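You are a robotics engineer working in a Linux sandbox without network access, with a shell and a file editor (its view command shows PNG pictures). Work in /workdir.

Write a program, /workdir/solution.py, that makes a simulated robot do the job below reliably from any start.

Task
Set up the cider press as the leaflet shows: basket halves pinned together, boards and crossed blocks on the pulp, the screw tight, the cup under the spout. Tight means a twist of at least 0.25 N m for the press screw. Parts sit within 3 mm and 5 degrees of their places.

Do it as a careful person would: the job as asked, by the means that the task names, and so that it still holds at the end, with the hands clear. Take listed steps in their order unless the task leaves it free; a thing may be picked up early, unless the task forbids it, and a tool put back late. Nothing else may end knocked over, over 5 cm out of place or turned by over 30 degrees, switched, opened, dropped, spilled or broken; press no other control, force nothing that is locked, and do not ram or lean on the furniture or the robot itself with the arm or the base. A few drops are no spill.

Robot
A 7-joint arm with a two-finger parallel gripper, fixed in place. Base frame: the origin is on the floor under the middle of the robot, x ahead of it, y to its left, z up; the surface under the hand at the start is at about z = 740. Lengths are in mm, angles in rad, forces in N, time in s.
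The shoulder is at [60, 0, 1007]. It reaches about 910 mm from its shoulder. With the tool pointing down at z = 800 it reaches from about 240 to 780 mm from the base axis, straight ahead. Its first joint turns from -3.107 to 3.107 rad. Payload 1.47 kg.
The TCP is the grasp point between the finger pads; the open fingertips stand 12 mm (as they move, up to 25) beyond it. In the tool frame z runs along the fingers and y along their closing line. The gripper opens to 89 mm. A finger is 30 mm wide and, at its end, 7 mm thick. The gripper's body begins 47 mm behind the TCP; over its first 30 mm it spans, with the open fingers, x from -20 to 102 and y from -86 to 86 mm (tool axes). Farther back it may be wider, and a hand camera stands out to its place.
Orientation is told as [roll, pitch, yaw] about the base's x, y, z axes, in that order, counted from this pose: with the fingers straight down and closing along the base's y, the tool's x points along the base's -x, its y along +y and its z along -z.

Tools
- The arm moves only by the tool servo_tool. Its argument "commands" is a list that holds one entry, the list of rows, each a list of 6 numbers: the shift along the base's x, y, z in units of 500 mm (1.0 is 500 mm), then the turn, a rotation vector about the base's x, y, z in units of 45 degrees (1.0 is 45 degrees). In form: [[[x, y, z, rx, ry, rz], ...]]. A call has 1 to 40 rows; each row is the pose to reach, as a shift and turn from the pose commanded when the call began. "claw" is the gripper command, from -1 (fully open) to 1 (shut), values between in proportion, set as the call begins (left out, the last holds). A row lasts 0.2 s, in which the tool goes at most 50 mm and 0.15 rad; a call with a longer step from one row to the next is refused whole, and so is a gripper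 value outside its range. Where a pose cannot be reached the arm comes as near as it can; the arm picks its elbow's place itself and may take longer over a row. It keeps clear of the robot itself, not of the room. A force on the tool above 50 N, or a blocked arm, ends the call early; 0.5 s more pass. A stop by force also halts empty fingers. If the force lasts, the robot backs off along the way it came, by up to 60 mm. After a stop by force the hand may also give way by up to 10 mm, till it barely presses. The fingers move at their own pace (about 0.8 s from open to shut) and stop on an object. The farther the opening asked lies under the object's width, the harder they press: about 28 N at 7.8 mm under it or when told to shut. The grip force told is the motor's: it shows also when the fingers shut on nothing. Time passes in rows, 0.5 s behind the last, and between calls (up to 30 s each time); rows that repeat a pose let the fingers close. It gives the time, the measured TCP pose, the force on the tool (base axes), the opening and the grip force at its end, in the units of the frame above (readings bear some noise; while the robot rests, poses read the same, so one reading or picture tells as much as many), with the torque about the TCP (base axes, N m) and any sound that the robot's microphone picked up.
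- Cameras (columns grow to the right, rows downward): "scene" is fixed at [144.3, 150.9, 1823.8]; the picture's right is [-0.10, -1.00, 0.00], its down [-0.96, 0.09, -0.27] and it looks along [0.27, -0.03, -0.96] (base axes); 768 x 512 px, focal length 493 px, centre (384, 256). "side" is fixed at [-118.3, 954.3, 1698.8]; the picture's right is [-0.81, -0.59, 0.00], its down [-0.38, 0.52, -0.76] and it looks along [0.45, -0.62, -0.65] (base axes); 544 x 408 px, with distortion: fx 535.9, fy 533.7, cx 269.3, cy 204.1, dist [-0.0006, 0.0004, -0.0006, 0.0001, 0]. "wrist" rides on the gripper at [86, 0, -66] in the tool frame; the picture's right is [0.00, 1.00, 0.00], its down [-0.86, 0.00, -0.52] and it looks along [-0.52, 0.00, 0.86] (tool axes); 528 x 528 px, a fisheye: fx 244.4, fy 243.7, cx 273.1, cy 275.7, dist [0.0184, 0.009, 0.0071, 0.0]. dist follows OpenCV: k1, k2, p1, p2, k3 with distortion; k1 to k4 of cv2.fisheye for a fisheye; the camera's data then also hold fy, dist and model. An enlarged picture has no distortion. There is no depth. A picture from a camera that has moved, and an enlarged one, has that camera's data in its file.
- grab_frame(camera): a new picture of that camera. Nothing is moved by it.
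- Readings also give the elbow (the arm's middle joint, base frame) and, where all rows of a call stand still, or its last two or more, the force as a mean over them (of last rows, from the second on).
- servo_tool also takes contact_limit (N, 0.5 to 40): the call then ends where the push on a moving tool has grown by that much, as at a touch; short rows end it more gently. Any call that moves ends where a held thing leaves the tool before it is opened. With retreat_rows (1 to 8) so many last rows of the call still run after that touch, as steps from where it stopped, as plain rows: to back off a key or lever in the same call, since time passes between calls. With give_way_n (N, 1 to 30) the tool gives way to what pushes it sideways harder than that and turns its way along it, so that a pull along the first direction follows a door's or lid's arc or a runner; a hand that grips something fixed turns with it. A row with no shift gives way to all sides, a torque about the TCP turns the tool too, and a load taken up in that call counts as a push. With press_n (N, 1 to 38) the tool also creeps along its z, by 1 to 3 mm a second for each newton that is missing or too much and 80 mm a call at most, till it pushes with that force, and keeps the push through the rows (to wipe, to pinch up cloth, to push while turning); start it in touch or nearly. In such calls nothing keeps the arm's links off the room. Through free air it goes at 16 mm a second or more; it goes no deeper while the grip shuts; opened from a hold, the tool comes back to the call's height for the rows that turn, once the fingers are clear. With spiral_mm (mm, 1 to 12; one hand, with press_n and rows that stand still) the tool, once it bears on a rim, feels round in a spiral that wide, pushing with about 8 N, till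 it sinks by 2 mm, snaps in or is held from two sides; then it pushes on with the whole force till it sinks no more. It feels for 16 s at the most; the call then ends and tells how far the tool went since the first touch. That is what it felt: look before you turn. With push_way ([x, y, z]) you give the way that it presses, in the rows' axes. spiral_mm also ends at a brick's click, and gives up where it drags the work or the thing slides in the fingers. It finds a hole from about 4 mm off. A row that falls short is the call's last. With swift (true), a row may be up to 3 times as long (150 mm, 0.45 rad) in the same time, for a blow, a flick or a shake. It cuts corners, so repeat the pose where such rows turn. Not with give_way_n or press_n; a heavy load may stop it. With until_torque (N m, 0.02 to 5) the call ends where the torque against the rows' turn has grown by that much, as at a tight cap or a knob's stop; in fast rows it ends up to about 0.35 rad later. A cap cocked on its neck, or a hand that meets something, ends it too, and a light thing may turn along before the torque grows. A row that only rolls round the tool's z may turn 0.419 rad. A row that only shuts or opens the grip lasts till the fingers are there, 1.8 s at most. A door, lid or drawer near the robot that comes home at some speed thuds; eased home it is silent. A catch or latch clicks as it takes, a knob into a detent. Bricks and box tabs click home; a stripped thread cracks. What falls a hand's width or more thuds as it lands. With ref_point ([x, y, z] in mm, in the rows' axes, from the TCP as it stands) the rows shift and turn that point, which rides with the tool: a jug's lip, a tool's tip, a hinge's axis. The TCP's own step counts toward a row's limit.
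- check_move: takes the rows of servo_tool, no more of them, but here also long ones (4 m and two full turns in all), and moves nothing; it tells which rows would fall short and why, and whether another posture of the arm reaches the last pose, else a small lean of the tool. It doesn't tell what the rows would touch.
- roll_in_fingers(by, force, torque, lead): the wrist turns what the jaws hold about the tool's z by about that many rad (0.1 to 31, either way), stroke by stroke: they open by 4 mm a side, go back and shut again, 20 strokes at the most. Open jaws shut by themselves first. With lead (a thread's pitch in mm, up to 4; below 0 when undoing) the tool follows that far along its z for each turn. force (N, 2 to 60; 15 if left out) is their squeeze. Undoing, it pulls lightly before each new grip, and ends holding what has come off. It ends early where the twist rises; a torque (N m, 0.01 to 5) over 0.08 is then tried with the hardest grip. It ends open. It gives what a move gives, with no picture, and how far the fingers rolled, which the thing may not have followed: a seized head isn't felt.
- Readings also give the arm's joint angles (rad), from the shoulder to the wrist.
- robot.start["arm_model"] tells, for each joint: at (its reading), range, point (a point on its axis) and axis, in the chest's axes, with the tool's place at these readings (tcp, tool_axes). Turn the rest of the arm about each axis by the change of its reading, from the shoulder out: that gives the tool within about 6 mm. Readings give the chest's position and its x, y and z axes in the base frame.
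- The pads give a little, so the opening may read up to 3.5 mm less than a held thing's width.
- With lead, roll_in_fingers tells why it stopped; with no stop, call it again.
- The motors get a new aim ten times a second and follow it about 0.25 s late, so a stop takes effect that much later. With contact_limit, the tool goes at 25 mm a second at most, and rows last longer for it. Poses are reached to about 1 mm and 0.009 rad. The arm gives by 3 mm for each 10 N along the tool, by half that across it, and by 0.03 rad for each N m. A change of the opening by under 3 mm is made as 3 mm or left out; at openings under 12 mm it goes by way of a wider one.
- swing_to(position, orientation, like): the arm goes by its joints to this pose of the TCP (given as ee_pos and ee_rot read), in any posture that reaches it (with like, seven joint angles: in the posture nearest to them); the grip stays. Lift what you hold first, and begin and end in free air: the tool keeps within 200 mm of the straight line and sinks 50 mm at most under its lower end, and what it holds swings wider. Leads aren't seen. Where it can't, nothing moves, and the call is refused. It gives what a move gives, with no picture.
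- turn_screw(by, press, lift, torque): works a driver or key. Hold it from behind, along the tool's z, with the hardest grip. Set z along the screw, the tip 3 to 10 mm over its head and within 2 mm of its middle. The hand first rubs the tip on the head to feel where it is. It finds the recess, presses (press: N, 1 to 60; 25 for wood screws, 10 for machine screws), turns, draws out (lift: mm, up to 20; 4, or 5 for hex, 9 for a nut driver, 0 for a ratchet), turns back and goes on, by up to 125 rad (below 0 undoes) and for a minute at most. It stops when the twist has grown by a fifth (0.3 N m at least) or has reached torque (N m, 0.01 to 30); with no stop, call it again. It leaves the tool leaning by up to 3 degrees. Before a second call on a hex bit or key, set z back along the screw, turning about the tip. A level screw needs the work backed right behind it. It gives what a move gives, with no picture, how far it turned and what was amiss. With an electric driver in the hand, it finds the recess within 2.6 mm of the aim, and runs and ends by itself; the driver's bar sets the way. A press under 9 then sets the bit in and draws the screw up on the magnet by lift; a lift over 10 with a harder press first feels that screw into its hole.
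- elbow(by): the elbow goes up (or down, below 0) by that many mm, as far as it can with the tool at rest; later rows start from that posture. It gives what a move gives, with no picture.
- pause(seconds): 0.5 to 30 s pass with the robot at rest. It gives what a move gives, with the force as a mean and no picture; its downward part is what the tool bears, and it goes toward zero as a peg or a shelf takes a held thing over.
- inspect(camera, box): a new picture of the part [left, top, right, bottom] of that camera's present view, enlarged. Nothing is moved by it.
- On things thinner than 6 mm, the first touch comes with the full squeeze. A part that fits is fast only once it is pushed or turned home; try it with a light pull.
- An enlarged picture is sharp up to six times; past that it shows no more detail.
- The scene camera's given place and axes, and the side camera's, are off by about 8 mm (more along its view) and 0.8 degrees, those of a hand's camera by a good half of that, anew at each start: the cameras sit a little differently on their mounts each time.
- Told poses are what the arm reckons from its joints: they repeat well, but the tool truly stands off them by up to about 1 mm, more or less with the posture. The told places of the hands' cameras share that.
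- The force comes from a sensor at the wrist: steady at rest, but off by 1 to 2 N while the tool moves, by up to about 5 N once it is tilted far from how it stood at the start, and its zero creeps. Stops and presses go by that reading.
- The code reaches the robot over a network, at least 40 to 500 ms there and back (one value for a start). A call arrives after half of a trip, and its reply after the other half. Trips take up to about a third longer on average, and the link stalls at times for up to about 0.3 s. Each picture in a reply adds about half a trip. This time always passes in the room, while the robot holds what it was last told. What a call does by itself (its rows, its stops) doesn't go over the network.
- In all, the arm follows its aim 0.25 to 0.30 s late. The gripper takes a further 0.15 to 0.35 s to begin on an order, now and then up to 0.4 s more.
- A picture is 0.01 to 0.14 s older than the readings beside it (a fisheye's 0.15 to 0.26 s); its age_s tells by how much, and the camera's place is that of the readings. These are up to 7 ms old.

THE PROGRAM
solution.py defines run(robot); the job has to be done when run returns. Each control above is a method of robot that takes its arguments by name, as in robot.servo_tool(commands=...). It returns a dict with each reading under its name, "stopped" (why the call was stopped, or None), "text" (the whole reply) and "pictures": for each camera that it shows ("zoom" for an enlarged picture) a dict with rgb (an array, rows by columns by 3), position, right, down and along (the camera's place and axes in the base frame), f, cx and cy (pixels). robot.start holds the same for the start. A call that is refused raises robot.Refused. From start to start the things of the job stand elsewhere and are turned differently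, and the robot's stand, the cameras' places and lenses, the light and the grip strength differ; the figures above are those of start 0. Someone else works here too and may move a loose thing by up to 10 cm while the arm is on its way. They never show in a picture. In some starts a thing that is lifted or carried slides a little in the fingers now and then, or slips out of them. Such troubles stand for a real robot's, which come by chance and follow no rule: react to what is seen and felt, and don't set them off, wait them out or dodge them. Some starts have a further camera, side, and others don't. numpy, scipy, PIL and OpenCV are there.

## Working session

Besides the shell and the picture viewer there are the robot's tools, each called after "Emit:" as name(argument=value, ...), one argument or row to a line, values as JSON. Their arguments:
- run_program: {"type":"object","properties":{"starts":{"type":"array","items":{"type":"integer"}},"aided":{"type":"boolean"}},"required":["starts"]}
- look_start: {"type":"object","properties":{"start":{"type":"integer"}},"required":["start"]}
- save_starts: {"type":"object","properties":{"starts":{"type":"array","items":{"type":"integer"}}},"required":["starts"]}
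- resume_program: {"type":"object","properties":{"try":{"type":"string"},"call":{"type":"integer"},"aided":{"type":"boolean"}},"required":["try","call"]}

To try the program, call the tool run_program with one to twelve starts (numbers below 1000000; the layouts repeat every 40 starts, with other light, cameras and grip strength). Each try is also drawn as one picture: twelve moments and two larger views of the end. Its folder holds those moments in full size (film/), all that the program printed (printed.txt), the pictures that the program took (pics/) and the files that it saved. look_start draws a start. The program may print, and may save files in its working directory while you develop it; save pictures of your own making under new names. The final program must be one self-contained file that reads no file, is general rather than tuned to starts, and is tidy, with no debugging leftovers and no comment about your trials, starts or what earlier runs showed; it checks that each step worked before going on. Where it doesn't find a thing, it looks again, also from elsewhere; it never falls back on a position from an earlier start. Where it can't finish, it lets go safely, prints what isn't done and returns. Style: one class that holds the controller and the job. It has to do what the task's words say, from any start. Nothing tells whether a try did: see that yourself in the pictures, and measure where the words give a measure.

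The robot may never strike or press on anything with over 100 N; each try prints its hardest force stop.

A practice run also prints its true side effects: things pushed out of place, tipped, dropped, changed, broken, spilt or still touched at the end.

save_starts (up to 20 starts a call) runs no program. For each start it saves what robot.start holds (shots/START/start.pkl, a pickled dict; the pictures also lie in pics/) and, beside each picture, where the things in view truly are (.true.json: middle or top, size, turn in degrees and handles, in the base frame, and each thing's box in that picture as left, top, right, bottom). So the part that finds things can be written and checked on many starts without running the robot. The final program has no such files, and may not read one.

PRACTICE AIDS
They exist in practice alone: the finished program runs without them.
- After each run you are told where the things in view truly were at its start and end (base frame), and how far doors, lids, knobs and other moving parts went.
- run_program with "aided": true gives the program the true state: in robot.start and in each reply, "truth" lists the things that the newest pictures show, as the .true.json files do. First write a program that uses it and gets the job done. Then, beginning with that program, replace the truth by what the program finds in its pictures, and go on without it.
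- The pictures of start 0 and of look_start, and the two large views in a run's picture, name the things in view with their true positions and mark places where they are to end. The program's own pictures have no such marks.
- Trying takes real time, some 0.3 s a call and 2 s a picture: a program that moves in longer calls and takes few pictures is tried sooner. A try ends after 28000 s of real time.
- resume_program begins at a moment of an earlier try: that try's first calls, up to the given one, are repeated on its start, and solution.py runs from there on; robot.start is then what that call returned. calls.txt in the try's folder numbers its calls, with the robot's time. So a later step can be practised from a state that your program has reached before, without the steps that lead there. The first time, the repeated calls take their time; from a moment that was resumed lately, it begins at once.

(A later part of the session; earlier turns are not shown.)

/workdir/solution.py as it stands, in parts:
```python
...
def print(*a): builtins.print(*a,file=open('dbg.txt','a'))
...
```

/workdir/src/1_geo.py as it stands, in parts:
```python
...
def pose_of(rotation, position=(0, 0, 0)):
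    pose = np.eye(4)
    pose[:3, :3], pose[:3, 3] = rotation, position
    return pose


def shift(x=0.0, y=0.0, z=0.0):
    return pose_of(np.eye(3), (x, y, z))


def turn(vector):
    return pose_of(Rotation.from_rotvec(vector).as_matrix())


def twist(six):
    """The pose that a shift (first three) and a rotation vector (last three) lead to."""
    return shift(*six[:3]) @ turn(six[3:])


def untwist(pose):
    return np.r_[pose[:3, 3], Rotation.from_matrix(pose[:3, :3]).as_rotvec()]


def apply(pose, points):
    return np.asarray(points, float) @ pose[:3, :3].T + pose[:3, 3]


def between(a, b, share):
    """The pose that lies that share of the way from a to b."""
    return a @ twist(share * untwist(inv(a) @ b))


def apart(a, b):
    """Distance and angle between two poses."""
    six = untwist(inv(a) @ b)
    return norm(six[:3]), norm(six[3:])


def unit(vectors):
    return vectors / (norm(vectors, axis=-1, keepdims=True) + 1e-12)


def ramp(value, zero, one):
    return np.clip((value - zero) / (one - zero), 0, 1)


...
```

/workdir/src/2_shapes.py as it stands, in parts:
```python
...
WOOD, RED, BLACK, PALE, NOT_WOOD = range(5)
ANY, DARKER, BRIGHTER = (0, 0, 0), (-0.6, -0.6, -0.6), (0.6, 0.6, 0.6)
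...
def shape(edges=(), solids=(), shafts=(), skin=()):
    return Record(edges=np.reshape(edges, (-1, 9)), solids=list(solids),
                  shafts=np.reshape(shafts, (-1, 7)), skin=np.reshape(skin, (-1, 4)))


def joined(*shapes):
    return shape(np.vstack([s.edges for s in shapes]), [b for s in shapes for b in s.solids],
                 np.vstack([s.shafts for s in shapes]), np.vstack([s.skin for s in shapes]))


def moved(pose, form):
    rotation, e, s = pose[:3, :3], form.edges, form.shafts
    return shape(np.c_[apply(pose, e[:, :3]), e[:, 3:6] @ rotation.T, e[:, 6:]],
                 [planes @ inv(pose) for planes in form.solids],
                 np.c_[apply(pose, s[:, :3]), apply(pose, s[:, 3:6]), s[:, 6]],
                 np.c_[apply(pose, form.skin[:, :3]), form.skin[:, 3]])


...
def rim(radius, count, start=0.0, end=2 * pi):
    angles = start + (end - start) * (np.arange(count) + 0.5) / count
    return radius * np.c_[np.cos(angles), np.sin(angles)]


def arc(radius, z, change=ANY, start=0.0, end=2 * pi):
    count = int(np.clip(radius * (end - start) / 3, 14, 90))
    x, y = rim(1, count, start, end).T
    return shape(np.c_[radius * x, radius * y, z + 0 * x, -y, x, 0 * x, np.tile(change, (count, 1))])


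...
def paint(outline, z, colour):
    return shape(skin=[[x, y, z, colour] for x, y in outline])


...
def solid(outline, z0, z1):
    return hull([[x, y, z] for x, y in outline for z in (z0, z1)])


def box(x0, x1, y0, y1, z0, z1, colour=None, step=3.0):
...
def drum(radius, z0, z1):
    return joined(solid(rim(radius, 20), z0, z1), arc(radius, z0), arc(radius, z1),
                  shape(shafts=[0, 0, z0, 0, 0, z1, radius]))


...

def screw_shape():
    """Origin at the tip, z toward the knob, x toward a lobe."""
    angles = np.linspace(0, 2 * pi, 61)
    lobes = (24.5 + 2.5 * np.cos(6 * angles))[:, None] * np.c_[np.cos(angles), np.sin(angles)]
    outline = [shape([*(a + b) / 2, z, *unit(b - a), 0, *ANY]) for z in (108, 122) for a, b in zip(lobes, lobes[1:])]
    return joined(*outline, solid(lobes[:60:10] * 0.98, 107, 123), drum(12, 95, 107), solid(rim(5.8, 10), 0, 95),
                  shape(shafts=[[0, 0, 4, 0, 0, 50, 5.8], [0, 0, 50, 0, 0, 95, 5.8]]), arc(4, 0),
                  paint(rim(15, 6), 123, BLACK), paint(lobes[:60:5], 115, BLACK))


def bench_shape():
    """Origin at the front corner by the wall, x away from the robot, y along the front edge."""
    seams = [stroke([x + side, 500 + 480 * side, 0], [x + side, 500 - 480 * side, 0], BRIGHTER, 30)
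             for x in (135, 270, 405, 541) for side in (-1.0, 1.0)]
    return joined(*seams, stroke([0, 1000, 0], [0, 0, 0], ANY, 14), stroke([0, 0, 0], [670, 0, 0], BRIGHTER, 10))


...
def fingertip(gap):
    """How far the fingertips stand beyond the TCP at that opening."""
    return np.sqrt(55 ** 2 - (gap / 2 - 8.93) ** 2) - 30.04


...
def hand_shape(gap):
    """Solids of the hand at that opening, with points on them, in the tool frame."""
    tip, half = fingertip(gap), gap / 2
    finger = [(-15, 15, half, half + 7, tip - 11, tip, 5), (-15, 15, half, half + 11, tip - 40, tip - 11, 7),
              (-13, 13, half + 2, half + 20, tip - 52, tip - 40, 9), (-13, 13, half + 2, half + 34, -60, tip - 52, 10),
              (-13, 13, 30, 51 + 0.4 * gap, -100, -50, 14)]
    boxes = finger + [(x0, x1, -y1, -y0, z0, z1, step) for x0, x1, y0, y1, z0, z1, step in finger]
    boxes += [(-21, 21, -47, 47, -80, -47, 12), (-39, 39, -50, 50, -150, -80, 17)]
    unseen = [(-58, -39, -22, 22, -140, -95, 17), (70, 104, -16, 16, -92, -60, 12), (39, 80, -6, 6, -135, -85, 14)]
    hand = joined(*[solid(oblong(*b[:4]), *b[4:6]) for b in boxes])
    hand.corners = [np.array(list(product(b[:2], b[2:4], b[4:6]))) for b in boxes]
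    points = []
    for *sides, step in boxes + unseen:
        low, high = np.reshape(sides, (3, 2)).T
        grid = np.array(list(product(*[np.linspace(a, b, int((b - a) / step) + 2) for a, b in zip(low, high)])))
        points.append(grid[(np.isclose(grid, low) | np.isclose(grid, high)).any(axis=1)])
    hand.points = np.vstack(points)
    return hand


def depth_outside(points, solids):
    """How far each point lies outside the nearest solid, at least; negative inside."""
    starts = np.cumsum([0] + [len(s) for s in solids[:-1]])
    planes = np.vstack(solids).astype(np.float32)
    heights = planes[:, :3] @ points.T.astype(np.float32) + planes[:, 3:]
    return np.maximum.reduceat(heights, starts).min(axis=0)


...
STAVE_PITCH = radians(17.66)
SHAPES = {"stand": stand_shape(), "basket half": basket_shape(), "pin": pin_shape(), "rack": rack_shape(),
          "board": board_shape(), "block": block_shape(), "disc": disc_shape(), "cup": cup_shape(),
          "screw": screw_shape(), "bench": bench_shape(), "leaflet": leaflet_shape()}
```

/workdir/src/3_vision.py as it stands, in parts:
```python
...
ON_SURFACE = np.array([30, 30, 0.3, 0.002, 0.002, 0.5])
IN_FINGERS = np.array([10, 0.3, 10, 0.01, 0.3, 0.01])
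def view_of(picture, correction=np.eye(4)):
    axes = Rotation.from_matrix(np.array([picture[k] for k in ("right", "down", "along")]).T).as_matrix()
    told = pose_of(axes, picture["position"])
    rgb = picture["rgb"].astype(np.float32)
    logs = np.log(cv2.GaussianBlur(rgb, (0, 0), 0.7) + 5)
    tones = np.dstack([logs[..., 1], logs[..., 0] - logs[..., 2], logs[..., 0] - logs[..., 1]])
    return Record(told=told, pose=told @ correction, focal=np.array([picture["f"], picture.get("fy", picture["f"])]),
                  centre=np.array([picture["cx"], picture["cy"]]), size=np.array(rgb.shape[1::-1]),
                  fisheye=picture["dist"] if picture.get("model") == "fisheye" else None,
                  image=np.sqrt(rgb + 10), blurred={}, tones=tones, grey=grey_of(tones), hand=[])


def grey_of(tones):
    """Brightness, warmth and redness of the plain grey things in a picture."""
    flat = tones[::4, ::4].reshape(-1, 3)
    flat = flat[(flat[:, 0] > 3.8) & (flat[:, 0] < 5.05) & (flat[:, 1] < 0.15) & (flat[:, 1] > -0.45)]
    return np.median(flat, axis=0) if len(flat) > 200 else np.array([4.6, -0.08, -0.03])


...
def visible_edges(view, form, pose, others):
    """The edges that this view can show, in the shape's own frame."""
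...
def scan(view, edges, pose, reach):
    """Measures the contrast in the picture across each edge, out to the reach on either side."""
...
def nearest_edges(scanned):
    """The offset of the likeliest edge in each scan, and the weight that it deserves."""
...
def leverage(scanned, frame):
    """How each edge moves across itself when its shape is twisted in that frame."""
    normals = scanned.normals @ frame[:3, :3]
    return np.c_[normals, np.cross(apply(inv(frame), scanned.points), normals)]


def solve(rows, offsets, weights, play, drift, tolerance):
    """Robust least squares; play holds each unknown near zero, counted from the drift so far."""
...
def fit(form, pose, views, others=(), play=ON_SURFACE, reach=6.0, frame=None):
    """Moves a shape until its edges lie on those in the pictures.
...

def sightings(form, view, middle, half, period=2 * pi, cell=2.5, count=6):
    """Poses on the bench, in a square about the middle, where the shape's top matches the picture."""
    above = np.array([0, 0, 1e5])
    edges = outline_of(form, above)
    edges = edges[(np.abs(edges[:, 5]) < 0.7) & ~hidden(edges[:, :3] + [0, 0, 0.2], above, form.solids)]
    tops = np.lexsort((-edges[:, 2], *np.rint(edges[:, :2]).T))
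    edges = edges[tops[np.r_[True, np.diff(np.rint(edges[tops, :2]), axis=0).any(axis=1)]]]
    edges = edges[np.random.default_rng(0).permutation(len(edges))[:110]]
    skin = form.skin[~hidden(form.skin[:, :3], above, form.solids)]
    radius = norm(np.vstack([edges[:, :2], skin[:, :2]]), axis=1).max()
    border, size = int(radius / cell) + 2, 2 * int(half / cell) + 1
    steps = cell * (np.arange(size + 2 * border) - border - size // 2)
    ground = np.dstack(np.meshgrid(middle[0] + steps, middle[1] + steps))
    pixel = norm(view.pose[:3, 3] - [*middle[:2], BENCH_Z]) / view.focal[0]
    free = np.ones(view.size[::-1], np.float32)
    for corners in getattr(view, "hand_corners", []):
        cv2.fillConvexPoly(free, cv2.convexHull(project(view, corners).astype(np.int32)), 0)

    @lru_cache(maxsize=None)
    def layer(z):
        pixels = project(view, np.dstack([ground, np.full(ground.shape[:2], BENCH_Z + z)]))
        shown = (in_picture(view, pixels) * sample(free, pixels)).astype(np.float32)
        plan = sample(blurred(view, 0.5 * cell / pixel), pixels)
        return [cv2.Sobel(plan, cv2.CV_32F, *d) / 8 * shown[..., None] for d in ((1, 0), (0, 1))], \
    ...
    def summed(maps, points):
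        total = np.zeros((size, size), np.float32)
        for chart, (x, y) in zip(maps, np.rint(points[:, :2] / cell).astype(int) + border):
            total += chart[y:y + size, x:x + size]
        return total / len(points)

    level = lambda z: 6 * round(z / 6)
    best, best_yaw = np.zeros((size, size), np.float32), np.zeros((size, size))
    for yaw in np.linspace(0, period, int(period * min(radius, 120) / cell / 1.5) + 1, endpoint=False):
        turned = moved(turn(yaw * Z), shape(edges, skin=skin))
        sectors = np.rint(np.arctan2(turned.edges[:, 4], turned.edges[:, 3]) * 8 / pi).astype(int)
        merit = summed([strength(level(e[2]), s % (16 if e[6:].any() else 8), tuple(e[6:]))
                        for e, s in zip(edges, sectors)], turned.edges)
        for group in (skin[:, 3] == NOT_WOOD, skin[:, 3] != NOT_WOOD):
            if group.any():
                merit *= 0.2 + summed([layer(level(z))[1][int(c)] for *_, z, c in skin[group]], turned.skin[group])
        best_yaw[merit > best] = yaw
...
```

```bash
cd /workdir && python3 - <<'E'
s=open('src/2_shapes.py').read()
a=s.index('def screw_shape'); b=s.index('def bench_shape')
s=s[:a]+'''def screw_shape():
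    """Origin at the tip, z toward the knob, x toward a lobe."""
    angles = np.linspace(0, 2 * pi, 61)
    lobes = (26.9 + 1.9 * np.cos(6 * angles))[:, None] * np.c_[np.cos(angles), np.sin(angles)]
    outline = [shape([*(a + b) / 2, z, *unit(b - a), 0, *ANY])
               for z in (109.3, 120.4) for a, b in zip(lobes, lobes[1:])]
    return joined(*outline, solid(rim(25.5, 18), 109, 121), drum(13, 94.3, 106.1), solid(rim(5.3, 10), 0, 94),
                  shape(shafts=[[0, 0, 5, 0, 0, 72, 5.2], [0, 0, 74, 0, 0, 94, 5.85]]), arc(3.4, 0),
                  paint(rim(18, 6), 122, BLACK), paint(lobes[:60:5], 115, BLACK), paint(rim(20, 6), 108, BLACK))


'''+s[b:]
s=s.replace('''    hand.points = np.vstack(points)
''','''    hand.points = np.vstack(points)
    hand.margins = 8 * ramp(hand.points[:, 2], -10, -80)
''')
open('src/2_shapes.py','w').write(s)
s=open('src/3_vision.py').read()
s=s.replace("tones=tones, grey=grey_of(tones), hand=[])","tones=tones, grey=grey_of(tones),\n                  hand=[], hand_corners=[])")
s=s.replace('getattr(view, "hand_corners", [])','view.hand_corners')
s=s.replace("def sightings(form, view, middle, half, period=2 * pi, cell=2.5, count=6):","def sightings(form, view, middle, half, yaws=(0, 2 * pi), cell=2.5, count=6):")
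s=s.replace("np.linspace(0, period, int(period * min(radius, 120) / cell / 1.5) + 1, endpoint=False)","np.arange(*yaws, 1.5 * cell / min(radius, 120))")
open('src/3_vision.py','w').write(s)
E
cat > src/4_parts.py <<'E'

# ---------------------------------------------------------------- the parts, their grips and their places

def pinches(point, heading, width, floor=None, leans=(0, 15, 30, 45), cost=0.0):
    """Grips about a point, closing across the heading and leaning about their closing line.

    The fingertips go down to the floor height, or 12 mm past the point where none is given.
    """
    grips = []
    for flip, lean, play in product((0, pi), radians(sorted({*leans, *(-a for a in leans)})), (10, 6)):
        depth = 12 if floor is None else (point[2] - floor - 15 * abs(np.sin(lean))) / np.cos(lean)
        tool = shift(*point) @ turn((heading + flip) * Z) @ turn(lean * Y) @ TOOL_DOWN
        grips.append(Record(tool=tool @ shift(z=depth - fingertip(width)), width=width, opening=width + play,
                            cost=cost + abs(lean) + (10 - play) / 5))
    return grips


def grips_of(thing):
    """Ways to take a thing, as tool poses in its own frame."""
    kind, headings = thing.kind, np.arange(6) * pi / 6
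    if kind == "basket half":
        options = [pinches([66.7 * np.cos(a), 66.7 * np.sin(a), 100], a + pi / 2, 13, 84, cost=0.6 * abs(a))
                   for a in np.arange(-4, 5) * STAVE_PITCH]
    elif kind == "pin":
        options = [pinches([0, 0, 21], pi / 2, 12, 15, (0, 10, 20, 30))]
    elif kind == "board":
        options = [pinches([30, y, 20], pi / 2, 14, 14.5, cost=abs(y) / 30) for y in (0, -15, 15)]
    elif kind == "block":
        options = [pinches([0, y, 11], pi / 2, 22, 4, cost=abs(y) / 20) for y in (0, -12, 12, -24, 24)]
    elif kind == "disc":
        options = [pinches([0, 0, 14], a, 32, 8, (0, 15, 30)) for a in headings]
    elif kind == "cup":
        options = [pinches([0, 0, 40], a, 56, leans=(0, 15, 30)) for a in headings]
    elif upright(thing.pose):
        options = [pinches([0, 0, 115], a, 56, leans=(0, 15, 30, 45)) for a in headings]
    else:
        options = [pinches([0, 0, 114.5], np.arctan2(*thing.pose[2, 1::-1]), 56, leans=range(0, 91, 10))]
    return [grip for option in options for grip in option]


def upright(pose):
    return pose[2, 2] > 0.95


def place(x, y, z, yaw=0.0):
    return Record(pose=shift(x, y, z) @ turn(yaw * Z), thing=None)


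# For each kind: into how many turns it looks the same, and the offsets from its place by which it comes in.
SYMMETRY = {"basket half": 1, "pin": 2, "board": 1, "block": 2, "disc": 12, "screw": 12, "cup": 12, "rack": 1}
WAY_IN = {"basket half": [(0, 0, 128), (0, 0, 22)], "pin": [(0, 0, 52), (0, 0, 31)],
          "board": [(0, 0, 55), (0, 0, 35)], "block": [(0, 0, 45), (0, 0, 12)], "disc": [(0, 0, 40), (0, 0, 12)],
          "screw": [(0, 0, 98), (0, 0, 82)], "cup": [(22, 0, 70), (22, 0, 4), (0, 0, 4)]}
LYING_SCREW = shift(z=6.1) @ turn(radians(78.7) * Y)


def leaflet_steps():
    """The places of the parts in the stand's frame, in the leaflet's order."""
    return [("basket half", [place(0, 0, 80), place(0, 0, 80, pi)]),
            ("pin", [place(0, y, 178, pi / 2) for y in (-83, 83)]),
            ("board", [place(0.6, 0, 160), place(-0.6, 0, 160, pi)]),
            ("block", [place(0, y, 186, pi / 2) for y in (-26, 26)]),
            ("block", [place(x, 0, 206) for x in (-26, 26)]),
            ("disc", [place(0, 0, 226)]),
            ("screw", [place(0, 0, 167)]),
            ("cup", [place(135, 0, 16)])]


def obstacle(form, pose):
    """A shape's solids where it stands, with a ball around them."""
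    points = form.edges[:, :3]
    middle = (points.min(axis=0) + points.max(axis=0)) / 2
    return Record(solids=[planes @ inv(pose) for planes in form.solids], middle=apply(pose, middle),
                  radius=norm(points - middle, axis=1).max() + 12)


def paced(poses, step):
    """Poses along a chain, at most a step apart, closer together toward both ends."""
    lengths = [max(way / step, angle / min(0.14, step / 150)) for way, angle in map(apart, poses, poses[1:])]
    marks = np.cumsum([0, *lengths]) + 1e-9 * np.arange(len(poses))
    shares = np.linspace(0, 1, int(1.5 * marks[-1]) + 2)[1:]
    at = np.interp(marks[-1] * (shares - np.sin(2 * pi * shares) / (4 * pi)), marks, np.arange(len(poses)))
    first = np.minimum(at.astype(int), len(poses) - 2)
    return [between(poses[k], poses[k + 1], share) for k, share in zip(first, at - first)]

E
cat > src/5_job.py <<'E'

# ---------------------------------------------------------------- the robot and the job

class Setback(Exception):
    """A step did not go as planned."""


class CiderPress:
    def __init__(self, robot):
        self.robot, start = robot, robot.start
        model, chest = start["arm_model"], np.array(start["chest position"])
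        self.model = Record(
            at=np.array(model["at"]), limits=np.array(model["range"]), points=model["point"] + chest,
            axes=unit(np.array(model["axis"])),
            tool=pose_of(Rotation.from_matrix(np.transpose(model["tool_axes"])).as_matrix(), model["tcp"] + chest))
        self.base = self.model.points[0]
        self.tool = np.eye(4)
        self.note(start)
        self.opening = self.gap
        self.correction = np.eye(4)
        self.stand = None
        self.things = []
        self.held = None
        self.steps = leaflet_steps()
        self.furniture = [obstacle(box(-2000, 2000, -2000, 2000, -50, 0, step=2000), shift(z=BENCH_Z)),
                          obstacle(drum(75, 0, 340), shift(*self.base[:2], BENCH_Z))]

    # ------------------------------------------------------------ the arm's geometry

    def forward(self, joints):
        """Tool poses for rows of joint angles, with a point on each joint's axis and that axis."""
        chain, points, axes = np.tile(np.eye(4), (len(joints), 1, 1)), [], []
        for angles, point, axis in zip((joints - self.model.at).T, self.model.points, self.model.axes):
            points.append(chain[:, :3] @ [*point, 1])
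            axes.append(chain[:, :3, :3] @ axis)
            link = np.tile(np.eye(4), (len(joints), 1, 1))
            link[:, :3, :3] = Rotation.from_rotvec(angles[:, None] * axis).as_matrix()
            link[:, :3, 3] = point - link[:, :3, :3] @ point
            chain = chain @ link
        return chain @ self.model.tool, np.stack(points, axis=1), np.stack(axes, axis=1)

    def inverse(self, tools):
        """Joint angles with the elbow up for each tool pose, and how awkward they are (inf: out of reach)."""
        tools = np.array(tools)
        wrist = tools[:, :3, 3] - 200 * tools[:, :3, 2] - self.base
        bearing = np.arctan2(wrist[:, 1], wrist[:, 0])
        yaw = np.arctan2(-tools[:, 1, 0] - tools[:, 0, 1], tools[:, 1, 1] - tools[:, 0, 0])
        joints = np.outer(bearing, [1, 0, 0, 0, 0, 0, 1]) + [0, 0.1, 0, 1.3, 0, 1.2, pi]
        joints[:, 6] -= yaw
        low, high = self.model.limits.T + [[0.1], [-0.1]]
        low[2:], high[2:] = [0, 0.15, -2.0, 0.1, -9], [0, 2.5, 2.0, 2.9, 19]
        for _ in range(22):
            reached, points, axes = self.forward(joints)
            angles = Rotation.from_matrix(tools[:, :3, :3] @ reached[:, :3, :3].transpose(0, 2, 1)).as_rotvec()
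            miss = np.c_[tools[:, :3, 3] - reached[:, :3, 3], 300 * angles]
            slopes = np.dstack([np.cross(axes, reached[:, None, :3, 3] - points), 300 * axes])
            slopes[:, 2] = 0
            step = np.linalg.solve(slopes @ slopes.transpose(0, 2, 1) + 30 * np.eye(7), slopes @ miss[..., None])
            joints = np.clip(joints + step[..., 0] / np.maximum(1, np.abs(step).max(axis=1) / 0.5), low, high)
        joints[:, 6] = (joints[:, 6] + pi) % (2 * pi) - pi
        roll = np.abs(joints[:, 6])
        strain = (2 * ramp(roll, 2.2, 2.85) ** 2 + ramp(joints[:, 3], 2.1, 2.5) ** 2
                  + ramp(joints[:, 3], 0.6, 0.15) ** 2 + ramp(joints[:, 5], 0.6, 0.1) ** 2
                  + ramp(np.abs(joints[:, 4]), 0.8, 2.0) ** 2)
        return joints, np.where((norm(miss, axis=1) < 0.5) & (roll < 2.85), strain, np.inf)

    def within_reach(self, tool):
        """The nearest pose that the arm reaches easily, going from that one toward the middle of its range."""
        outward = (tool[:3, 3] - self.base) * [1, 1, 0]
        way = (400 - norm(outward)) * unit(outward)
        tools = [shift(*share * way) @ tool for share in np.linspace(0, 1, 12)]
        joints, _ = self.inverse(tools)
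        misses = norm(self.forward(joints)[0] - tools, axis=(1, 2))
        return tools[np.argmax((misses < 0.5) & (joints[:, 3] < 2.35) & (joints[:, 3] > 0.4))]

    def obstacles(self, without=None):
        things = [self.stand, *self.things] if self.stand else []
        return self.furniture + [obstacle(SHAPES[t.kind], t.pose) for t in things if t not in (without, self.held)]

    def room(self, joints, gap, obstacles, load=()):
        """How far hand, arm and load stay from each obstacle (columns) in each posture (rows), up to 40 mm."""
        tools, axles, _ = self.forward(joints)
        hand = hand_shape(round(gap))
        carried = np.vstack([hand.points, np.reshape(load, (-1, 3)), [[0, 0, -190], [0, 0, -250]]])
        forearm = axles[:, 3:4] + np.linspace(0, 1, 6)[:, None] * (axles[:, 4:5] - axles[:, 3:4])
        points = np.hstack([carried @ tools[:, :3, :3].transpose(0, 2, 1) + tools[:, None, :3, 3], forearm])
        margins = np.r_[hand.margins, np.zeros(len(load)), 55, 60, np.full(6, 75)]
        room = np.full((len(joints), len(obstacles)), 40.0)
        for column, body in enumerate(obstacles):
            rows, near = np.nonzero(norm(points - body.middle, axis=2) < body.radius + margins + 40)
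            if len(rows):
                np.minimum.at(room[:, column], rows, depth_outside(points[rows, near], body.solids) - margins[near])
        return room

    # ------------------------------------------------------------ moving

    def note(self, reply):
        """Takes in the readings of a reply. They are noisy, so a tool pose that agrees with them is kept."""
        self.joints, self.gap = np.array(reply["joint angles"]), reply["finger_gap"]
        self.force = np.array(reply["ft_force"])
        read = pose_of(Rotation.from_euler("xyz", reply["ee_rot"]).as_matrix(), reply["ee_pos"]) @ TOOL_DOWN
        way, angle = apart(read, self.tool)
        if reply["stopped"] or way > 1.5 or angle > 0.008:
            self.tool = read
        return reply

    def follow(self, poses, **options):
        """Runs the tool through the poses, one a row. Tells whether it got through without a stop."""
        for first in range(0, len(poses), 40):
            chunk = poses[first:first + 40]
            rows = [[*(p[:3, 3] - self.tool[:3, 3]) / 500, *untwist(p @ inv(self.tool))[3:] / (pi / 4)] for p in chunk]
            self.tool = chunk[-1]
            reply = self.note(self.robot.servo_tool(commands=[np.round(rows, 6).tolist()], **options))
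            if reply["stopped"] or apart(self.tool, chunk[-1])[0] > 4: dbg("   stop", reply["stopped"], untwist(inv(chunk[-1]) @ self.tool), self.force, self.joints)  #D
            if reply["stopped"]:
                return False
        return apart(self.tool, poses[-1])[0] < 8

    def line(self, goal, step=20.0, **options):
        return self.follow(paced([self.tool, goal], step) + [goal], **options)

    def set_opening(self, opening):
        if abs(opening - self.opening) > 1:
            self.opening = opening
            self.follow([self.tool] * 4, claw=float(np.clip(1 - (opening + 0.4) / 44.6, -1, 1)))

    def route(self, goal):
        """Tool poses of a way to the goal, by the joints and over whatever lies between."""
        load = apply(self.held.in_hand, SHAPES[self.held.kind].edges[::3, :3]) if self.held else ()
        obstacles, routes = self.obstacles(), []
        far = norm(goal[:2, 3] - self.tool[:2, 3]) > 110
        for height in BENCH_Z + np.array([0, 170, 230, 290, 350, 410, 470])[int(far):]:
            stops = [shift(z=height - p[2, 3]) @ p if p[2, 3] < height else None for p in (self.tool, goal)]
            stops = [self.tool, *[self.within_reach(p) for p in stops if p is not None], goal]
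            joints, _ = self.inverse(stops)
            joints[0, 6] += 2 * pi * round((self.joints[6] - joints[0, 6]) / (2 * pi))
            if stops[1] is not goal and stops[1][2, 3] > self.tool[2, 3] and self.tool[2, 3] < height:
                joints[1, 6] += 2 * pi * round((joints[0, 6] - joints[1, 6]) / (2 * pi))
            path = np.vstack([np.linspace(a, b, int(norm((b - a) * [30, 25, 0, 20, 12, 12, 6])) + 1, endpoint=False)
                              for a, b in zip(joints, joints[1:])] + [joints[-1]])
            tools = self.forward(path)[0]
            room = self.room(path, self.gap, obstacles, load)
            wanted = np.minimum(*[room[k] + 0.15 * norm(tools[:, :3, 3] - tools[k, :3, 3], axis=1)[:, None]
                                  for k in (0, -1)])
            spare = (room - np.minimum(wanted, 28)).min()
            if room.min() >= min(3, room[0].min() - 1, room[-1].min() - 1):
                routes.append((spare, [self.tool, *tools[1:-1], goal]))
                if spare > -4:
                    break
        if not routes:
            raise Setback("no free way for the arm")
        dbg("   route", height, round(spare), len(path))  #D
        return max(routes, key=lambda route: route[0])[1]

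    def travel(self, goal):
        if not self.follow(paced(self.route(goal), 35 if self.held else 48) + [goal]):
            raise Setback("the arm was stopped on its way")
        dbg("   joints", self.joints - self.inverse([goal])[0][0])  #D

    def swing(self, goal):
        """Goes to a pose high over the bench with the elbow up, from whatever posture."""
        if self.tool[2, 3] < BENCH_Z + 330:
            self.travel(self.within_reach(shift(z=BENCH_Z + 340 - self.tool[2, 3]) @ self.tool))
        angles = Rotation.from_matrix((goal @ TOOL_DOWN)[:3, :3]).as_euler("xyz")
        try:
            self.note(self.robot.swing_to(position=goal[:3, 3].tolist(), orientation=angles.tolist(),
                                          like=self.inverse([goal])[0][0].tolist()))
        except self.robot.Refused:
            dbg("   swing refused")  #D
        self.travel(goal)

    # ------------------------------------------------------------ looking

    def look(self):
        view = view_of(self.robot.grab_frame(camera="wrist")["pictures"]["wrist"], self.correction)
        self.tool = view.told @ inv(CAMERA_MOUNT)
        hand = hand_shape(round(self.gap))
        view.hand = [planes @ inv(self.tool) for planes in hand.solids]
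        view.hand_corners = [apply(self.tool, corners) for corners in hand.corners]
        keep(self, view)  #D
        return view

    def vantage(self, point, yaw, slant, distance):
        """A tool pose whose camera looks at the point; yaw counts from the point's bearing, slant from the plumb."""
        bearing = np.arctan2(*(point - self.base)[1::-1])
        camera = shift(*point) @ turn((bearing + yaw) * Z) @ turn(-slant * Y) @ TOOL_DOWN @ turn(pi / 2 * Z)
        return self.within_reach(camera @ shift(z=-distance) @ inv(CAMERA_MOUNT))

    def solids(self, near, without=()):
        """The solids of the things around a pose, which may hide what stands there."""
        return [planes @ inv(t.pose) for t in [self.stand, *self.things]
                if t not in without and apart(t.pose, near)[0] < 330 for planes in SHAPES[t.kind].solids]

    def best_fit(self, form, starts, views, **options):
        return max((fit(form, pose, views, **options) for pose in starts), key=lambda found: found.quality,
                   default=Record(quality=0.0))

    def find_stand(self, views):
        middle = self.base + [390, 150, 0]
        found = max((self.best_fit(SHAPES["stand"], sightings(SHAPES["stand"], view, middle, 600, cell=5, count=3),
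                                   [view], reach=10) for view in views), key=lambda found: found.quality)
        dbg("stand", found.quality)  #D
        if found.quality > 0.35:
            self.stand = Record(kind="stand", pose=found.pose, seated=True)
        return found.quality > 0.35

    def calibrate(self, views):
        """Finds how the camera truly sits on the hand, from views of the stand."""
        form, play = SHAPES["stand"], np.r_[ON_SURFACE, 6, 6, 6, 0.02, 0.02, 0.02]
        singles = [fit(form, self.stand.pose, [view], reach=10) for view in views]
        scans = [scan(v, visible_edges(v, form, s.pose, []), s.pose, 1.5) for v, s in zip(views, singles)]
        start, drift = self.stand.pose, np.r_[np.zeros(6), untwist(self.correction)]
        frame = shift(*start[:3, 3])
        for width in (None, None, 3.0, 2.0, 1.5, 1.0, 1.0):
            rows, offsets, weights = [], [], []
            for view, single, scanned in zip(views, singles, scans):
                if width:
                    scanned = scan(view, visible_edges(view, form, self.stand.pose, []), self.stand.pose, width)
                    offset, weight = nearest_edges(scanned)
                else:
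                    seen = apply(view.pose @ inv(view.told @ self.correction), scanned.points)
                    modelled = apply(self.stand.pose @ inv(single.pose), scanned.points)
                    offset, weight = ((seen - modelled) * scanned.normals).sum(axis=1), np.ones(len(seen))
                rows.append(np.c_[leverage(scanned, frame), -leverage(scanned, view.pose)])
                offsets.append(offset)
                weights.append(weight)
            drift += solve(np.vstack(rows), np.hstack(offsets), np.hstack(weights), play, drift, (width or 15) / 3)
            self.stand.pose = frame @ twist(drift[:6]) @ inv(frame) @ start
            for view in views:
                view.pose = view.told @ twist(drift[6:])
        self.correction = twist(drift[6:])
        shares = [np.mean(np.abs(offset) < 0.6) for offset in offsets]
        dbg("calibration", drift[6:9], drift[9:] * 1000, np.array(shares), np.array([s.quality for s in singles]))  #D
        return min(shares) > 0.5

    def find_furniture(self, views):
        """Finds the bench, and with it the wall at its end, and the leaflets that stand on it."""
        ahead = self.stand.pose[:3, 0] * np.sign(self.stand.pose[:3, 0] @ (self.stand.pose[:3, 3] - self.base))
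        yaw, middle = np.arctan2(ahead[1], ahead[0]), self.stand.pose[:3, 3]
        form, corner = SHAPES["bench"], middle - 300 * ahead - 450 * np.cross(Z, ahead)
        bench = self.best_fit(form, sightings(form, views[0], corner, 250, (yaw - 0.3, yaw + 0.3), 5), views, reach=8)
        if bench.quality > 0.25:
            self.bench = bench.pose
            self.furniture.append(obstacle(box(0, 900, -300, -12, 0, 1200, step=300), bench.pose))
        form = SHAPES["leaflet"]
        starts = sightings(form, views[0], middle + 170 * ahead, 260, (yaw - 0.4, yaw + 0.4), 5)
        leaflet = self.best_fit(form, [p for p in starts if (p[:3, 3] - middle) @ ahead > 60], views, reach=8)
        if leaflet.quality > 0.3:
            self.furniture += [obstacle(form, leaflet.pose @ shift(y=y)) for y in (0, 440)]
        dbg("bench", bench.quality, untwist(bench.pose), "leaflet", leaflet.quality, untwist(inv(bench.pose) @ leaflet.pose))  #D

    def vacant(self, kind, pose):
        """Whether a thing can stand there without running into another."""
        others = self.solids(pose)
        points = apply(pose, SHAPES[kind].edges[:, :3] * 0.9 + 0.1 * SHAPES[kind].edges[:, :3].mean(axis=0))
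        return not others or np.mean(depth_outside(points, others) < -1) < 0.08

    def candidates(self, kind, views, middle, half):
        """Poses in a square about the middle where a thing of that kind may be."""
        racks = [t.pose for t in self.things if t.kind == "rack"]
        if kind == "pin":
            return [rack @ shift(x, 0, 40) for rack in racks for x in (-65, -10)]
        rest = LYING_SCREW if kind == "screw" else np.eye(4)
        yaws = (0, 2 * pi if kind == "screw" else 0.01 if SYMMETRY[kind] > 2 else 2 * pi / SYMMETRY[kind])
        poses = [pose @ rest for view in views
                 for pose in sightings(moved(rest, SHAPES[kind]), view, middle, half, yaws, 3, 8 + 6 * (kind == "block"))]
        if kind == "screw":
            poses = [pose @ turn(k * pi / 9 * Z) for pose in [rack @ shift(60) for rack in racks] + poses
                     for k in range(3)]
        return poses

    def refit(self, kind, pose, views, reach=6.0, without=()):
        """Fits a thing that rests on something."""
        others = self.solids(pose, without)
        if kind == "screw" and not upright(pose):
            return fit(SHAPES[kind], pose, views, others, np.array([20, 0.5, 20, 0.3, 0.05, 0.2]), reach,
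                       pose @ shift(z=110) @ turn((np.arctan2(*pose[2, 1::-1]) - pi / 2) * Z))
        return fit(SHAPES[kind], pose, views, others, reach=reach)

    def find_things(self, wanted, views, searched, middle, half):
        """Adds the missing things that show in the views. Tells whether all are known now."""
        missing = lambda kind: wanted[kind] - sum(t.kind == kind for t in self.things)
        for kind in filter(missing, wanted):
            fits = [self.refit(kind, pose, views, 7) for pose in self.candidates(kind, searched, middle, half)
                    if self.vacant(kind, pose) or kind in ("pin", "screw")]
            for found in sorted(fits, key=lambda found: -found.quality):
                if missing(kind) and found.quality > 0.4 and (kind in ("pin", "screw") or self.vacant(kind, found.pose)):
                    self.things.append(Record(kind=kind, pose=found.pose, seated=False))
            dbg("found", kind, np.array(sorted([f.quality for f in fits])[::-1][:12]), [err(t) for t in self.things if t.kind == kind])  #D
        return not any(map(missing, wanted))

    def survey(self):
        """Finds the stand, the camera's true place, the furniture and all parts."""
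        if not self.find_stand([view_of(p) for name, p in self.robot.start["pictures"].items() if name != "side"]):
            for bearing in (0.0, 0.8, -0.5, 1.4):
                self.swing(self.vantage(apply(turn(bearing * Z), [500, 0, BENCH_Z]), pi / 2, 0, 480))
                if self.find_stand([self.look()]):
                    break
            else:
                raise Setback("the press stand was not found")
        for _ in range(3):
            self.swing(self.vantage(self.stand.pose[:3, 3], pi / 2, 0, 470))
            views = [self.look()]
            self.find_stand(views)
            for yaw, slant, distance in ((1.0, 0.5, 320), (pi, 0.5, 320), (-1.0, 0.5, 320), (-pi / 2, 0, 370)):
                self.travel(self.vantage(apply(self.stand.pose, [0, 0, 100]), yaw, slant, distance))
                views.append(self.look())
            if self.calibrate(views):
                break
        self.find_furniture(views)
        middle, left = self.stand.pose[:3, 3], self.bench[:3, 1]
        for side in (-1, 1):
            self.travel(self.vantage(middle + 220 * side * left - 60 * self.bench[:3, 0], -pi / 2, 0, 450))
            views.append(self.look())
        wanted = {"rack": 1, "basket half": 2, "board": 2, "disc": 1, "cup": 1, "block": 4, "pin": 2, "screw": 1}
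        self.find_things(wanted, views, [views[0], *views[-2:]], middle, 560)

    def track_press(self, view):
        """Fits the stand and what sits on it anew, so that the next move counts from this very picture."""
        seated = [t for t in [self.stand, *self.things] if t.seated]
        form = joined(*[moved(inv(self.stand.pose) @ t.pose, SHAPES[t.kind]) for t in seated])
        found = fit(form, self.stand.pose, [view], self.solids(self.stand.pose, seated), reach=3)
        dbg("   press", round(found.quality, 2), found.count, six(inv(self.stand.pose) @ found.pose))  #D
        if found.quality < 0.35:
            raise Setback("the press is not where it was")
        change = found.pose @ inv(self.stand.pose)
        for thing in seated:
            thing.pose = change @ thing.pose

    def track(self, thing, view, reach=6.0):
        """Fits a resting thing anew. Tells how far it lies from where it was thought to be."""
        found = self.refit(thing.kind, thing.pose, [view], reach, [thing])
        dbg("   track", thing.kind, round(found.edges, 2), round(found.colour, 2), found.count, six(inv(thing.pose) @ found.pose))  #D
        if found.quality < 0.4:
            raise Setback(f"the {thing.kind} is not where it was")
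        points = SHAPES[thing.kind].edges[:, :3]
        change = norm(apply(found.pose, points) - apply(thing.pose, points), axis=1).max()
        thing.pose = found.pose
        return change

    def fit_in_hand(self, view, pose):
        thing = self.held
        frame = self.tool @ shift(z=fingertip(self.gap) - 10)
        return fit(SHAPES[thing.kind], pose, [view], (), IN_FINGERS, 4, frame)

    def track_held(self, view):
        """Follows the held thing where it has slid in the fingers."""
        thing = self.held
        found = self.fit_in_hand(view, self.tool @ thing.in_hand @ inv(thing.bias))
        dbg("   held", round(found.edges, 2), round(found.colour, 2), found.count, six(inv(self.tool) @ found.pose @ thing.bias @ inv(thing.in_hand)), self.gap)  #D
        if found.quality > 0.35:
            thing.in_hand = inv(self.tool) @ found.pose @ thing.bias
        thing.pose = self.tool @ thing.in_hand

    # ------------------------------------------------------------ taking and placing

    def plan(self, thing, spot):
        """The best grip for taking the thing to the spot, with the turn in which it is to sit there."""
        grips, count = grips_of(thing), SYMMETRY[thing.kind]
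        turns = [turn(2 * pi * k / count * Z) for k in range(count)]
        lift = shift(z=60 if upright(thing.pose) and thing.kind in ("pin", "screw") else 35)
        takes = [[tool, tool @ shift(z=-35), tool @ shift(z=-75), lift @ tool]
                 for tool in (thing.pose @ grip.tool for grip in grips)]
        take_joints, strain = self.inverse(np.reshape(takes, (-1, 4, 4)))
        take_joints = take_joints.reshape(-1, 4, 7)
        take_costs = strain.reshape(-1, 4).max(axis=1) + [grip.cost for grip in grips]
        around_thing, around_spot = self.obstacles(), self.obstacles(thing)
        crowding = lambda room: np.where(room > 0.3, 2 * ramp(room, 15, 0) ** 2, np.inf).max(axis=0).sum()
        for k in np.flatnonzero(np.isfinite(take_costs)):
            take_costs[k] += crowding(self.room(take_joints[k, :3], grips[k].opening, around_thing))
        pairs = list(product(np.argsort(take_costs)[:min(70, np.isfinite(take_costs).sum())], turns))
        if not pairs:
            return Record(cost=np.inf)
        ways = [(0, 0, 0), *WAY_IN[thing.kind]]
        puts = [[self.stand.pose @ shift(*way) @ spot.pose @ spin @ grips[k].tool for way in ways] for k, spin in pairs]
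        puts = [tools + [tools[0] @ shift(z=-45)] for tools in puts]
        put_joints, strain = self.inverse(np.reshape(puts, (-1, 4, 4)))
        put_joints = put_joints.reshape(len(pairs), -1, 7)
        costs = strain.reshape(len(pairs), -1).max(axis=1) + [take_costs[k] for k, _ in pairs]
        best = Record(cost=np.inf)
        for n in np.argsort(costs):
            if costs[n] >= best.cost:
                break
            grip = grips[pairs[n][0]]
            cost = costs[n] + crowding(self.room(put_joints[n], grip.width + 7, around_spot))
            if cost < best.cost:
                best = Record(cost=cost, thing=thing, spot=spot, grip=grip, spin=pairs[n][1], lift=lift)
        return best

    def take(self, plan):
        thing, grip = plan.thing, plan.grip
        self.set_opening(grip.opening)
        self.travel(thing.pose @ grip.tool @ shift(z=-75))
        if self.track(thing, self.look(), 10) > 8 and thing.kind != "screw":
            raise Setback(f"the {thing.kind} has been moved")
        for back in (35, 0):
            if not self.line(thing.pose @ grip.tool @ shift(z=-back), 8, contact_limit=6):
                raise Setback(f"the fingers met something on their way to the {thing.kind}")
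            self.track(thing, self.look(), 4)
        self.set_opening(-1)
        dbg("   gap", self.gap, self.force)  #D
        if abs(self.gap - grip.width + 1.5) > 4.5:
            raise Setback(f"the fingers missed the {thing.kind}")
        view = self.look()
        self.track(thing, view, 3)
        self.held, thing.seated = thing, False
        thing.in_hand = inv(self.tool) @ thing.pose
        thing.bias = inv(self.fit_in_hand(view, thing.pose).pose) @ thing.pose
        dbg("   bias", six(thing.in_hand @ thing.bias @ inv(thing.in_hand)), err(thing))  #D
        if not self.line(plan.lift @ self.tool, 10):
            raise Setback(f"the {thing.kind} did not come up")

    def put(self, plan):
        thing = plan.thing
        goal = lambda way: self.stand.pose @ shift(*way) @ plan.spot.pose @ plan.spin @ inv(thing.in_hand)
        first, *others = WAY_IN[thing.kind]
        self.travel(goal(first))
        for way in [*others, (0, 0, -1.2)]:
            view = self.look()
            self.track_held(view)
            self.track_press(view)
            if way[2] < 0:
                self.line(goal(others[-1]), 3, contact_limit=5)
            self.line(goal(way), 3 if way[2] < 0 else 8, contact_limit=5)
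        short = self.tool[2, 3] - goal((0, 0, 0))[2, 3]
        dbg("   short", round(short, 1), self.force)  #D
        if short > 3 and thing.kind != "screw":
            raise Setback(f"the {thing.kind} did not go down into its place")
        thing.pose = self.tool @ thing.in_hand
        self.release(plan.grip.width + 7)
        self.line(self.tool @ shift(z=-45), 10)
        view = self.look()
        self.track_press(view)
        thing.pose = self.stand.pose @ plan.spot.pose @ plan.spin
        self.track(thing, view, 4)
        thing.seated, plan.spot.thing = True, thing
        dbg("   seated", six(inv(self.stand.pose @ plan.spot.pose @ plan.spin) @ thing.pose), err(thing))  #D

    def release(self, opening):
        self.held = None
        self.set_opening(opening)

    def install(self, kind, spots):
        while any(spot.thing is None for spot in spots):
            plans = [self.plan(thing, spot) for thing in self.things if thing.kind == kind and not thing.seated
                     for spot in spots if spot.thing is None]
            plan = min(plans, key=lambda plan: plan.cost)
            dbg("plan", kind, np.array([p.cost for p in plans]))  #D
            if np.isinf(plan.cost):
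                raise Setback(f"no grip for the {kind}")
            dbg("   grip", six(plan.grip.tool @ TOOL_DOWN), plan.grip.opening)  #D
            self.take(plan)
            self.put(plan)

    def run(self):
        self.survey()
        for kind, spots in self.steps:
            self.install(kind, spots)


def run(robot):
    debug_run(robot); return  #D
    CiderPress(robot).run()
E
cat > dev/hook.py <<'E'


import pickle, traceback, time as _time
np.set_printoptions(precision=2, suppress=True, linewidth=220)
_D = Record(views=[], truth=[], calls=0, time=0, file=None, t0=_time.time())
_NAMES = {'press stand':'stand','basket half':'basket half','pressing board':'board','pressing block':'block','thrust disc':'disc','locking pin':'pin','juice cup':'cup','press screw':'screw','pin rack':'rack'}
_MID = {'stand':(30,0,84.5),'basket half':(38.5,0,55),'board':(31,0,13),'block':(0,0,10),'disc':(0,0,9),'pin':(0,0,2),'cup':(0,0,26),'rack':(0,0,20),'screw':(0,0,61.5)}
def dbg(*a):
    if _D.file is None: _D.file = open('dbg.txt', 'w')
    a = [round(float(x), 2) if isinstance(x, (float, np.floating)) else x for x in a]
    print(f'{_D.calls:3d}', *a, file=_D.file, flush=True)
def six(p):
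    s = untwist(p); return '[%.1f %.1f %.1f | %.1f %.1f %.1f]' % (*s[:3], *np.degrees(s[3:]))
def err(t):
    c = apply(t.pose, _MID[t.kind]); ds = [c - o['centre'] for o in _D.truth if _NAMES.get(o['name']) == t.kind]
    return 'E(%.1f %.1f %.1f)' % tuple(min(ds, key=norm)) if ds else '@(%.0f %.0f %.0f)' % tuple(c)
def keep(job, view):
    _D.views.append(dict(call=_D.calls, rgb=cv2.imencode('.png', _D.picture['rgb'])[1], picture={k: v for k, v in _D.picture.items() if k != 'rgb'}, gap=job.gap, correction=job.correction,
        things=[(t.kind, (job.tool @ t.in_hand if t is job.held else t.pose).copy(), t is job.held) for t in ([job.stand] if job.stand else []) + job.things], truth=_D.truth))
class _Spy:
    def __init__(s, r): s.r = r; s.start = r.start; s.Refused = r.Refused; _D.truth = r.start.get('truth', [])
    def __getattr__(s, n):
        def f(**k):
            _D.calls += 1
            o = getattr(s.r, n)(**k); _D.time = o.get('time', _D.time)
            if o.get('truth'): _D.truth = o['truth']
            if o.get('pictures'): _D.picture = list(o['pictures'].values())[-1]
            for line in o['text'].split('\n'):
                if any(w in line.lower() for w in ('sound', 'heard', 'thud', 'click', 'crack')): dbg('   TEXT', line[:200])
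            if n in ('roll_in_fingers',) or 'spiral_mm' in k or 'until_torque' in k: dbg('   TEXT', o['text'][:330].replace('\n', '; '))
            return o
        return f
def debug_run(robot):
    job = CiderPress(_Spy(robot))
    try: job.run()
    except Exception as e:
        dbg(traceback.format_exc()); print('EXC', repr(e))
    dbg('END time', _D.time, 'real', round(_time.time() - _D.t0), 'cpu', round(_time.process_time()))
    pickle.dump(_D.views, open('views.pkl', 'wb'))
E
cat > dev/build.sh <<'E'
#!/bin/bash
cd /workdir
if [ "$1" = dbg ]; then cat src/[1-5]_*.py dev/hook.py > solution.py; else cat src/[1-5]_*.py | grep -v '#D$' > solution.py; fi
python3 -c "import ast;ast.parse(open('solution.py').read())" && wc -l solution.py
E
chmod +x dev/build.sh; dev/build.sh dbg
```

```text
1145 solution.py
```

Emit:
run_program(
  starts=[0],
  aided=true,
)

```text
start 0: the program ran to its end; ended at 82 s after 37 calls; force stops 0; side effects: none; picture: runs/007_start0/film.png
truly, at the start (base frame, mm): press stand middle [441.0, 106.0, 824.0], turned -90.0 degrees; basket half middle [553.0, 370.0, 795.0], turned -90.0 degrees; pressing board middle [441.0, 405.0, 753.0], turned -133.0 degrees; basket half middle [679.0, -233.0, 795.0], turned -64.0 degrees; pressing board middle [516.0, -227.0, 753.0], turned 152.0 degrees; pressing block middle [259.0, 143.0, 750.0], turned -165.0 degrees; pressing block middle [305.0, 283.0, 750.0], turned -133.0 degrees; pressing block middle [321.0, 364.0, 750.0], turned -67.0 degrees; pressing block middle [274.0, 458.0, 750.0], turned -12.0 degrees; thrust disc middle [436.0, -90.0, 749.0], turned -27.0 degrees; locking pin middle [296.0, -62.0, 782.0], turned -86.0 degrees; locking pin middle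 [300.0, -117.0, 782.0], turned -86.0 degrees; juice cup middle [403.0, 288.0, 766.0], turned -169.0 degrees; press screw middle [315.0, -277.0, 758.0], turned 84.0 degrees; pin rack middle [301.0, -127.0, 760.0], turned -86.0 degrees
truly, at the end (base frame, mm): press stand middle [441.0, 106.0, 824.0], turned -90.0 degrees; basket half middle [553.0, 370.0, 795.0], turned -90.0 degrees; pressing board middle [441.0, 405.0, 753.0], turned -133.0 degrees; basket half middle [679.0, -233.0, 795.0], turned -64.0 degrees; pressing board middle [516.0, -227.0, 753.0], turned 152.0 degrees; pressing block middle [259.0, 143.0, 750.0], turned -165.0 degrees; pressing block middle [305.0, 283.0, 750.0], turned -133.0 degrees; pressing block middle [321.0, 364.0, 750.0], turned -67.0 degrees; pressing block middle [274.0, 458.0, 750.0], turned -12.0 degrees; thrust disc middle [436.0, -90.0, 749.0], turned -27.0 degrees; locking pin middle [296.0, -62.0, 782.0], turned -86.0 degrees; locking pin middle [300.0, -117.0, 782.0], turned -86.0 degrees; juice cup middle [403.0, 288.0, 766.0], turned -169.0 degrees; press screw middle [315.0, -277.0, 758.0], turned 84.0 degrees; leaflet middle [715.0, 287.0, 873.0], turned -93.0 degrees; short green log middle [330.0, 535.0, 750.0], turned 0.0 degrees
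EXC ValueError('The truth value of an array with more than one element is ambiguous. Use a.any() or a.all()')
```

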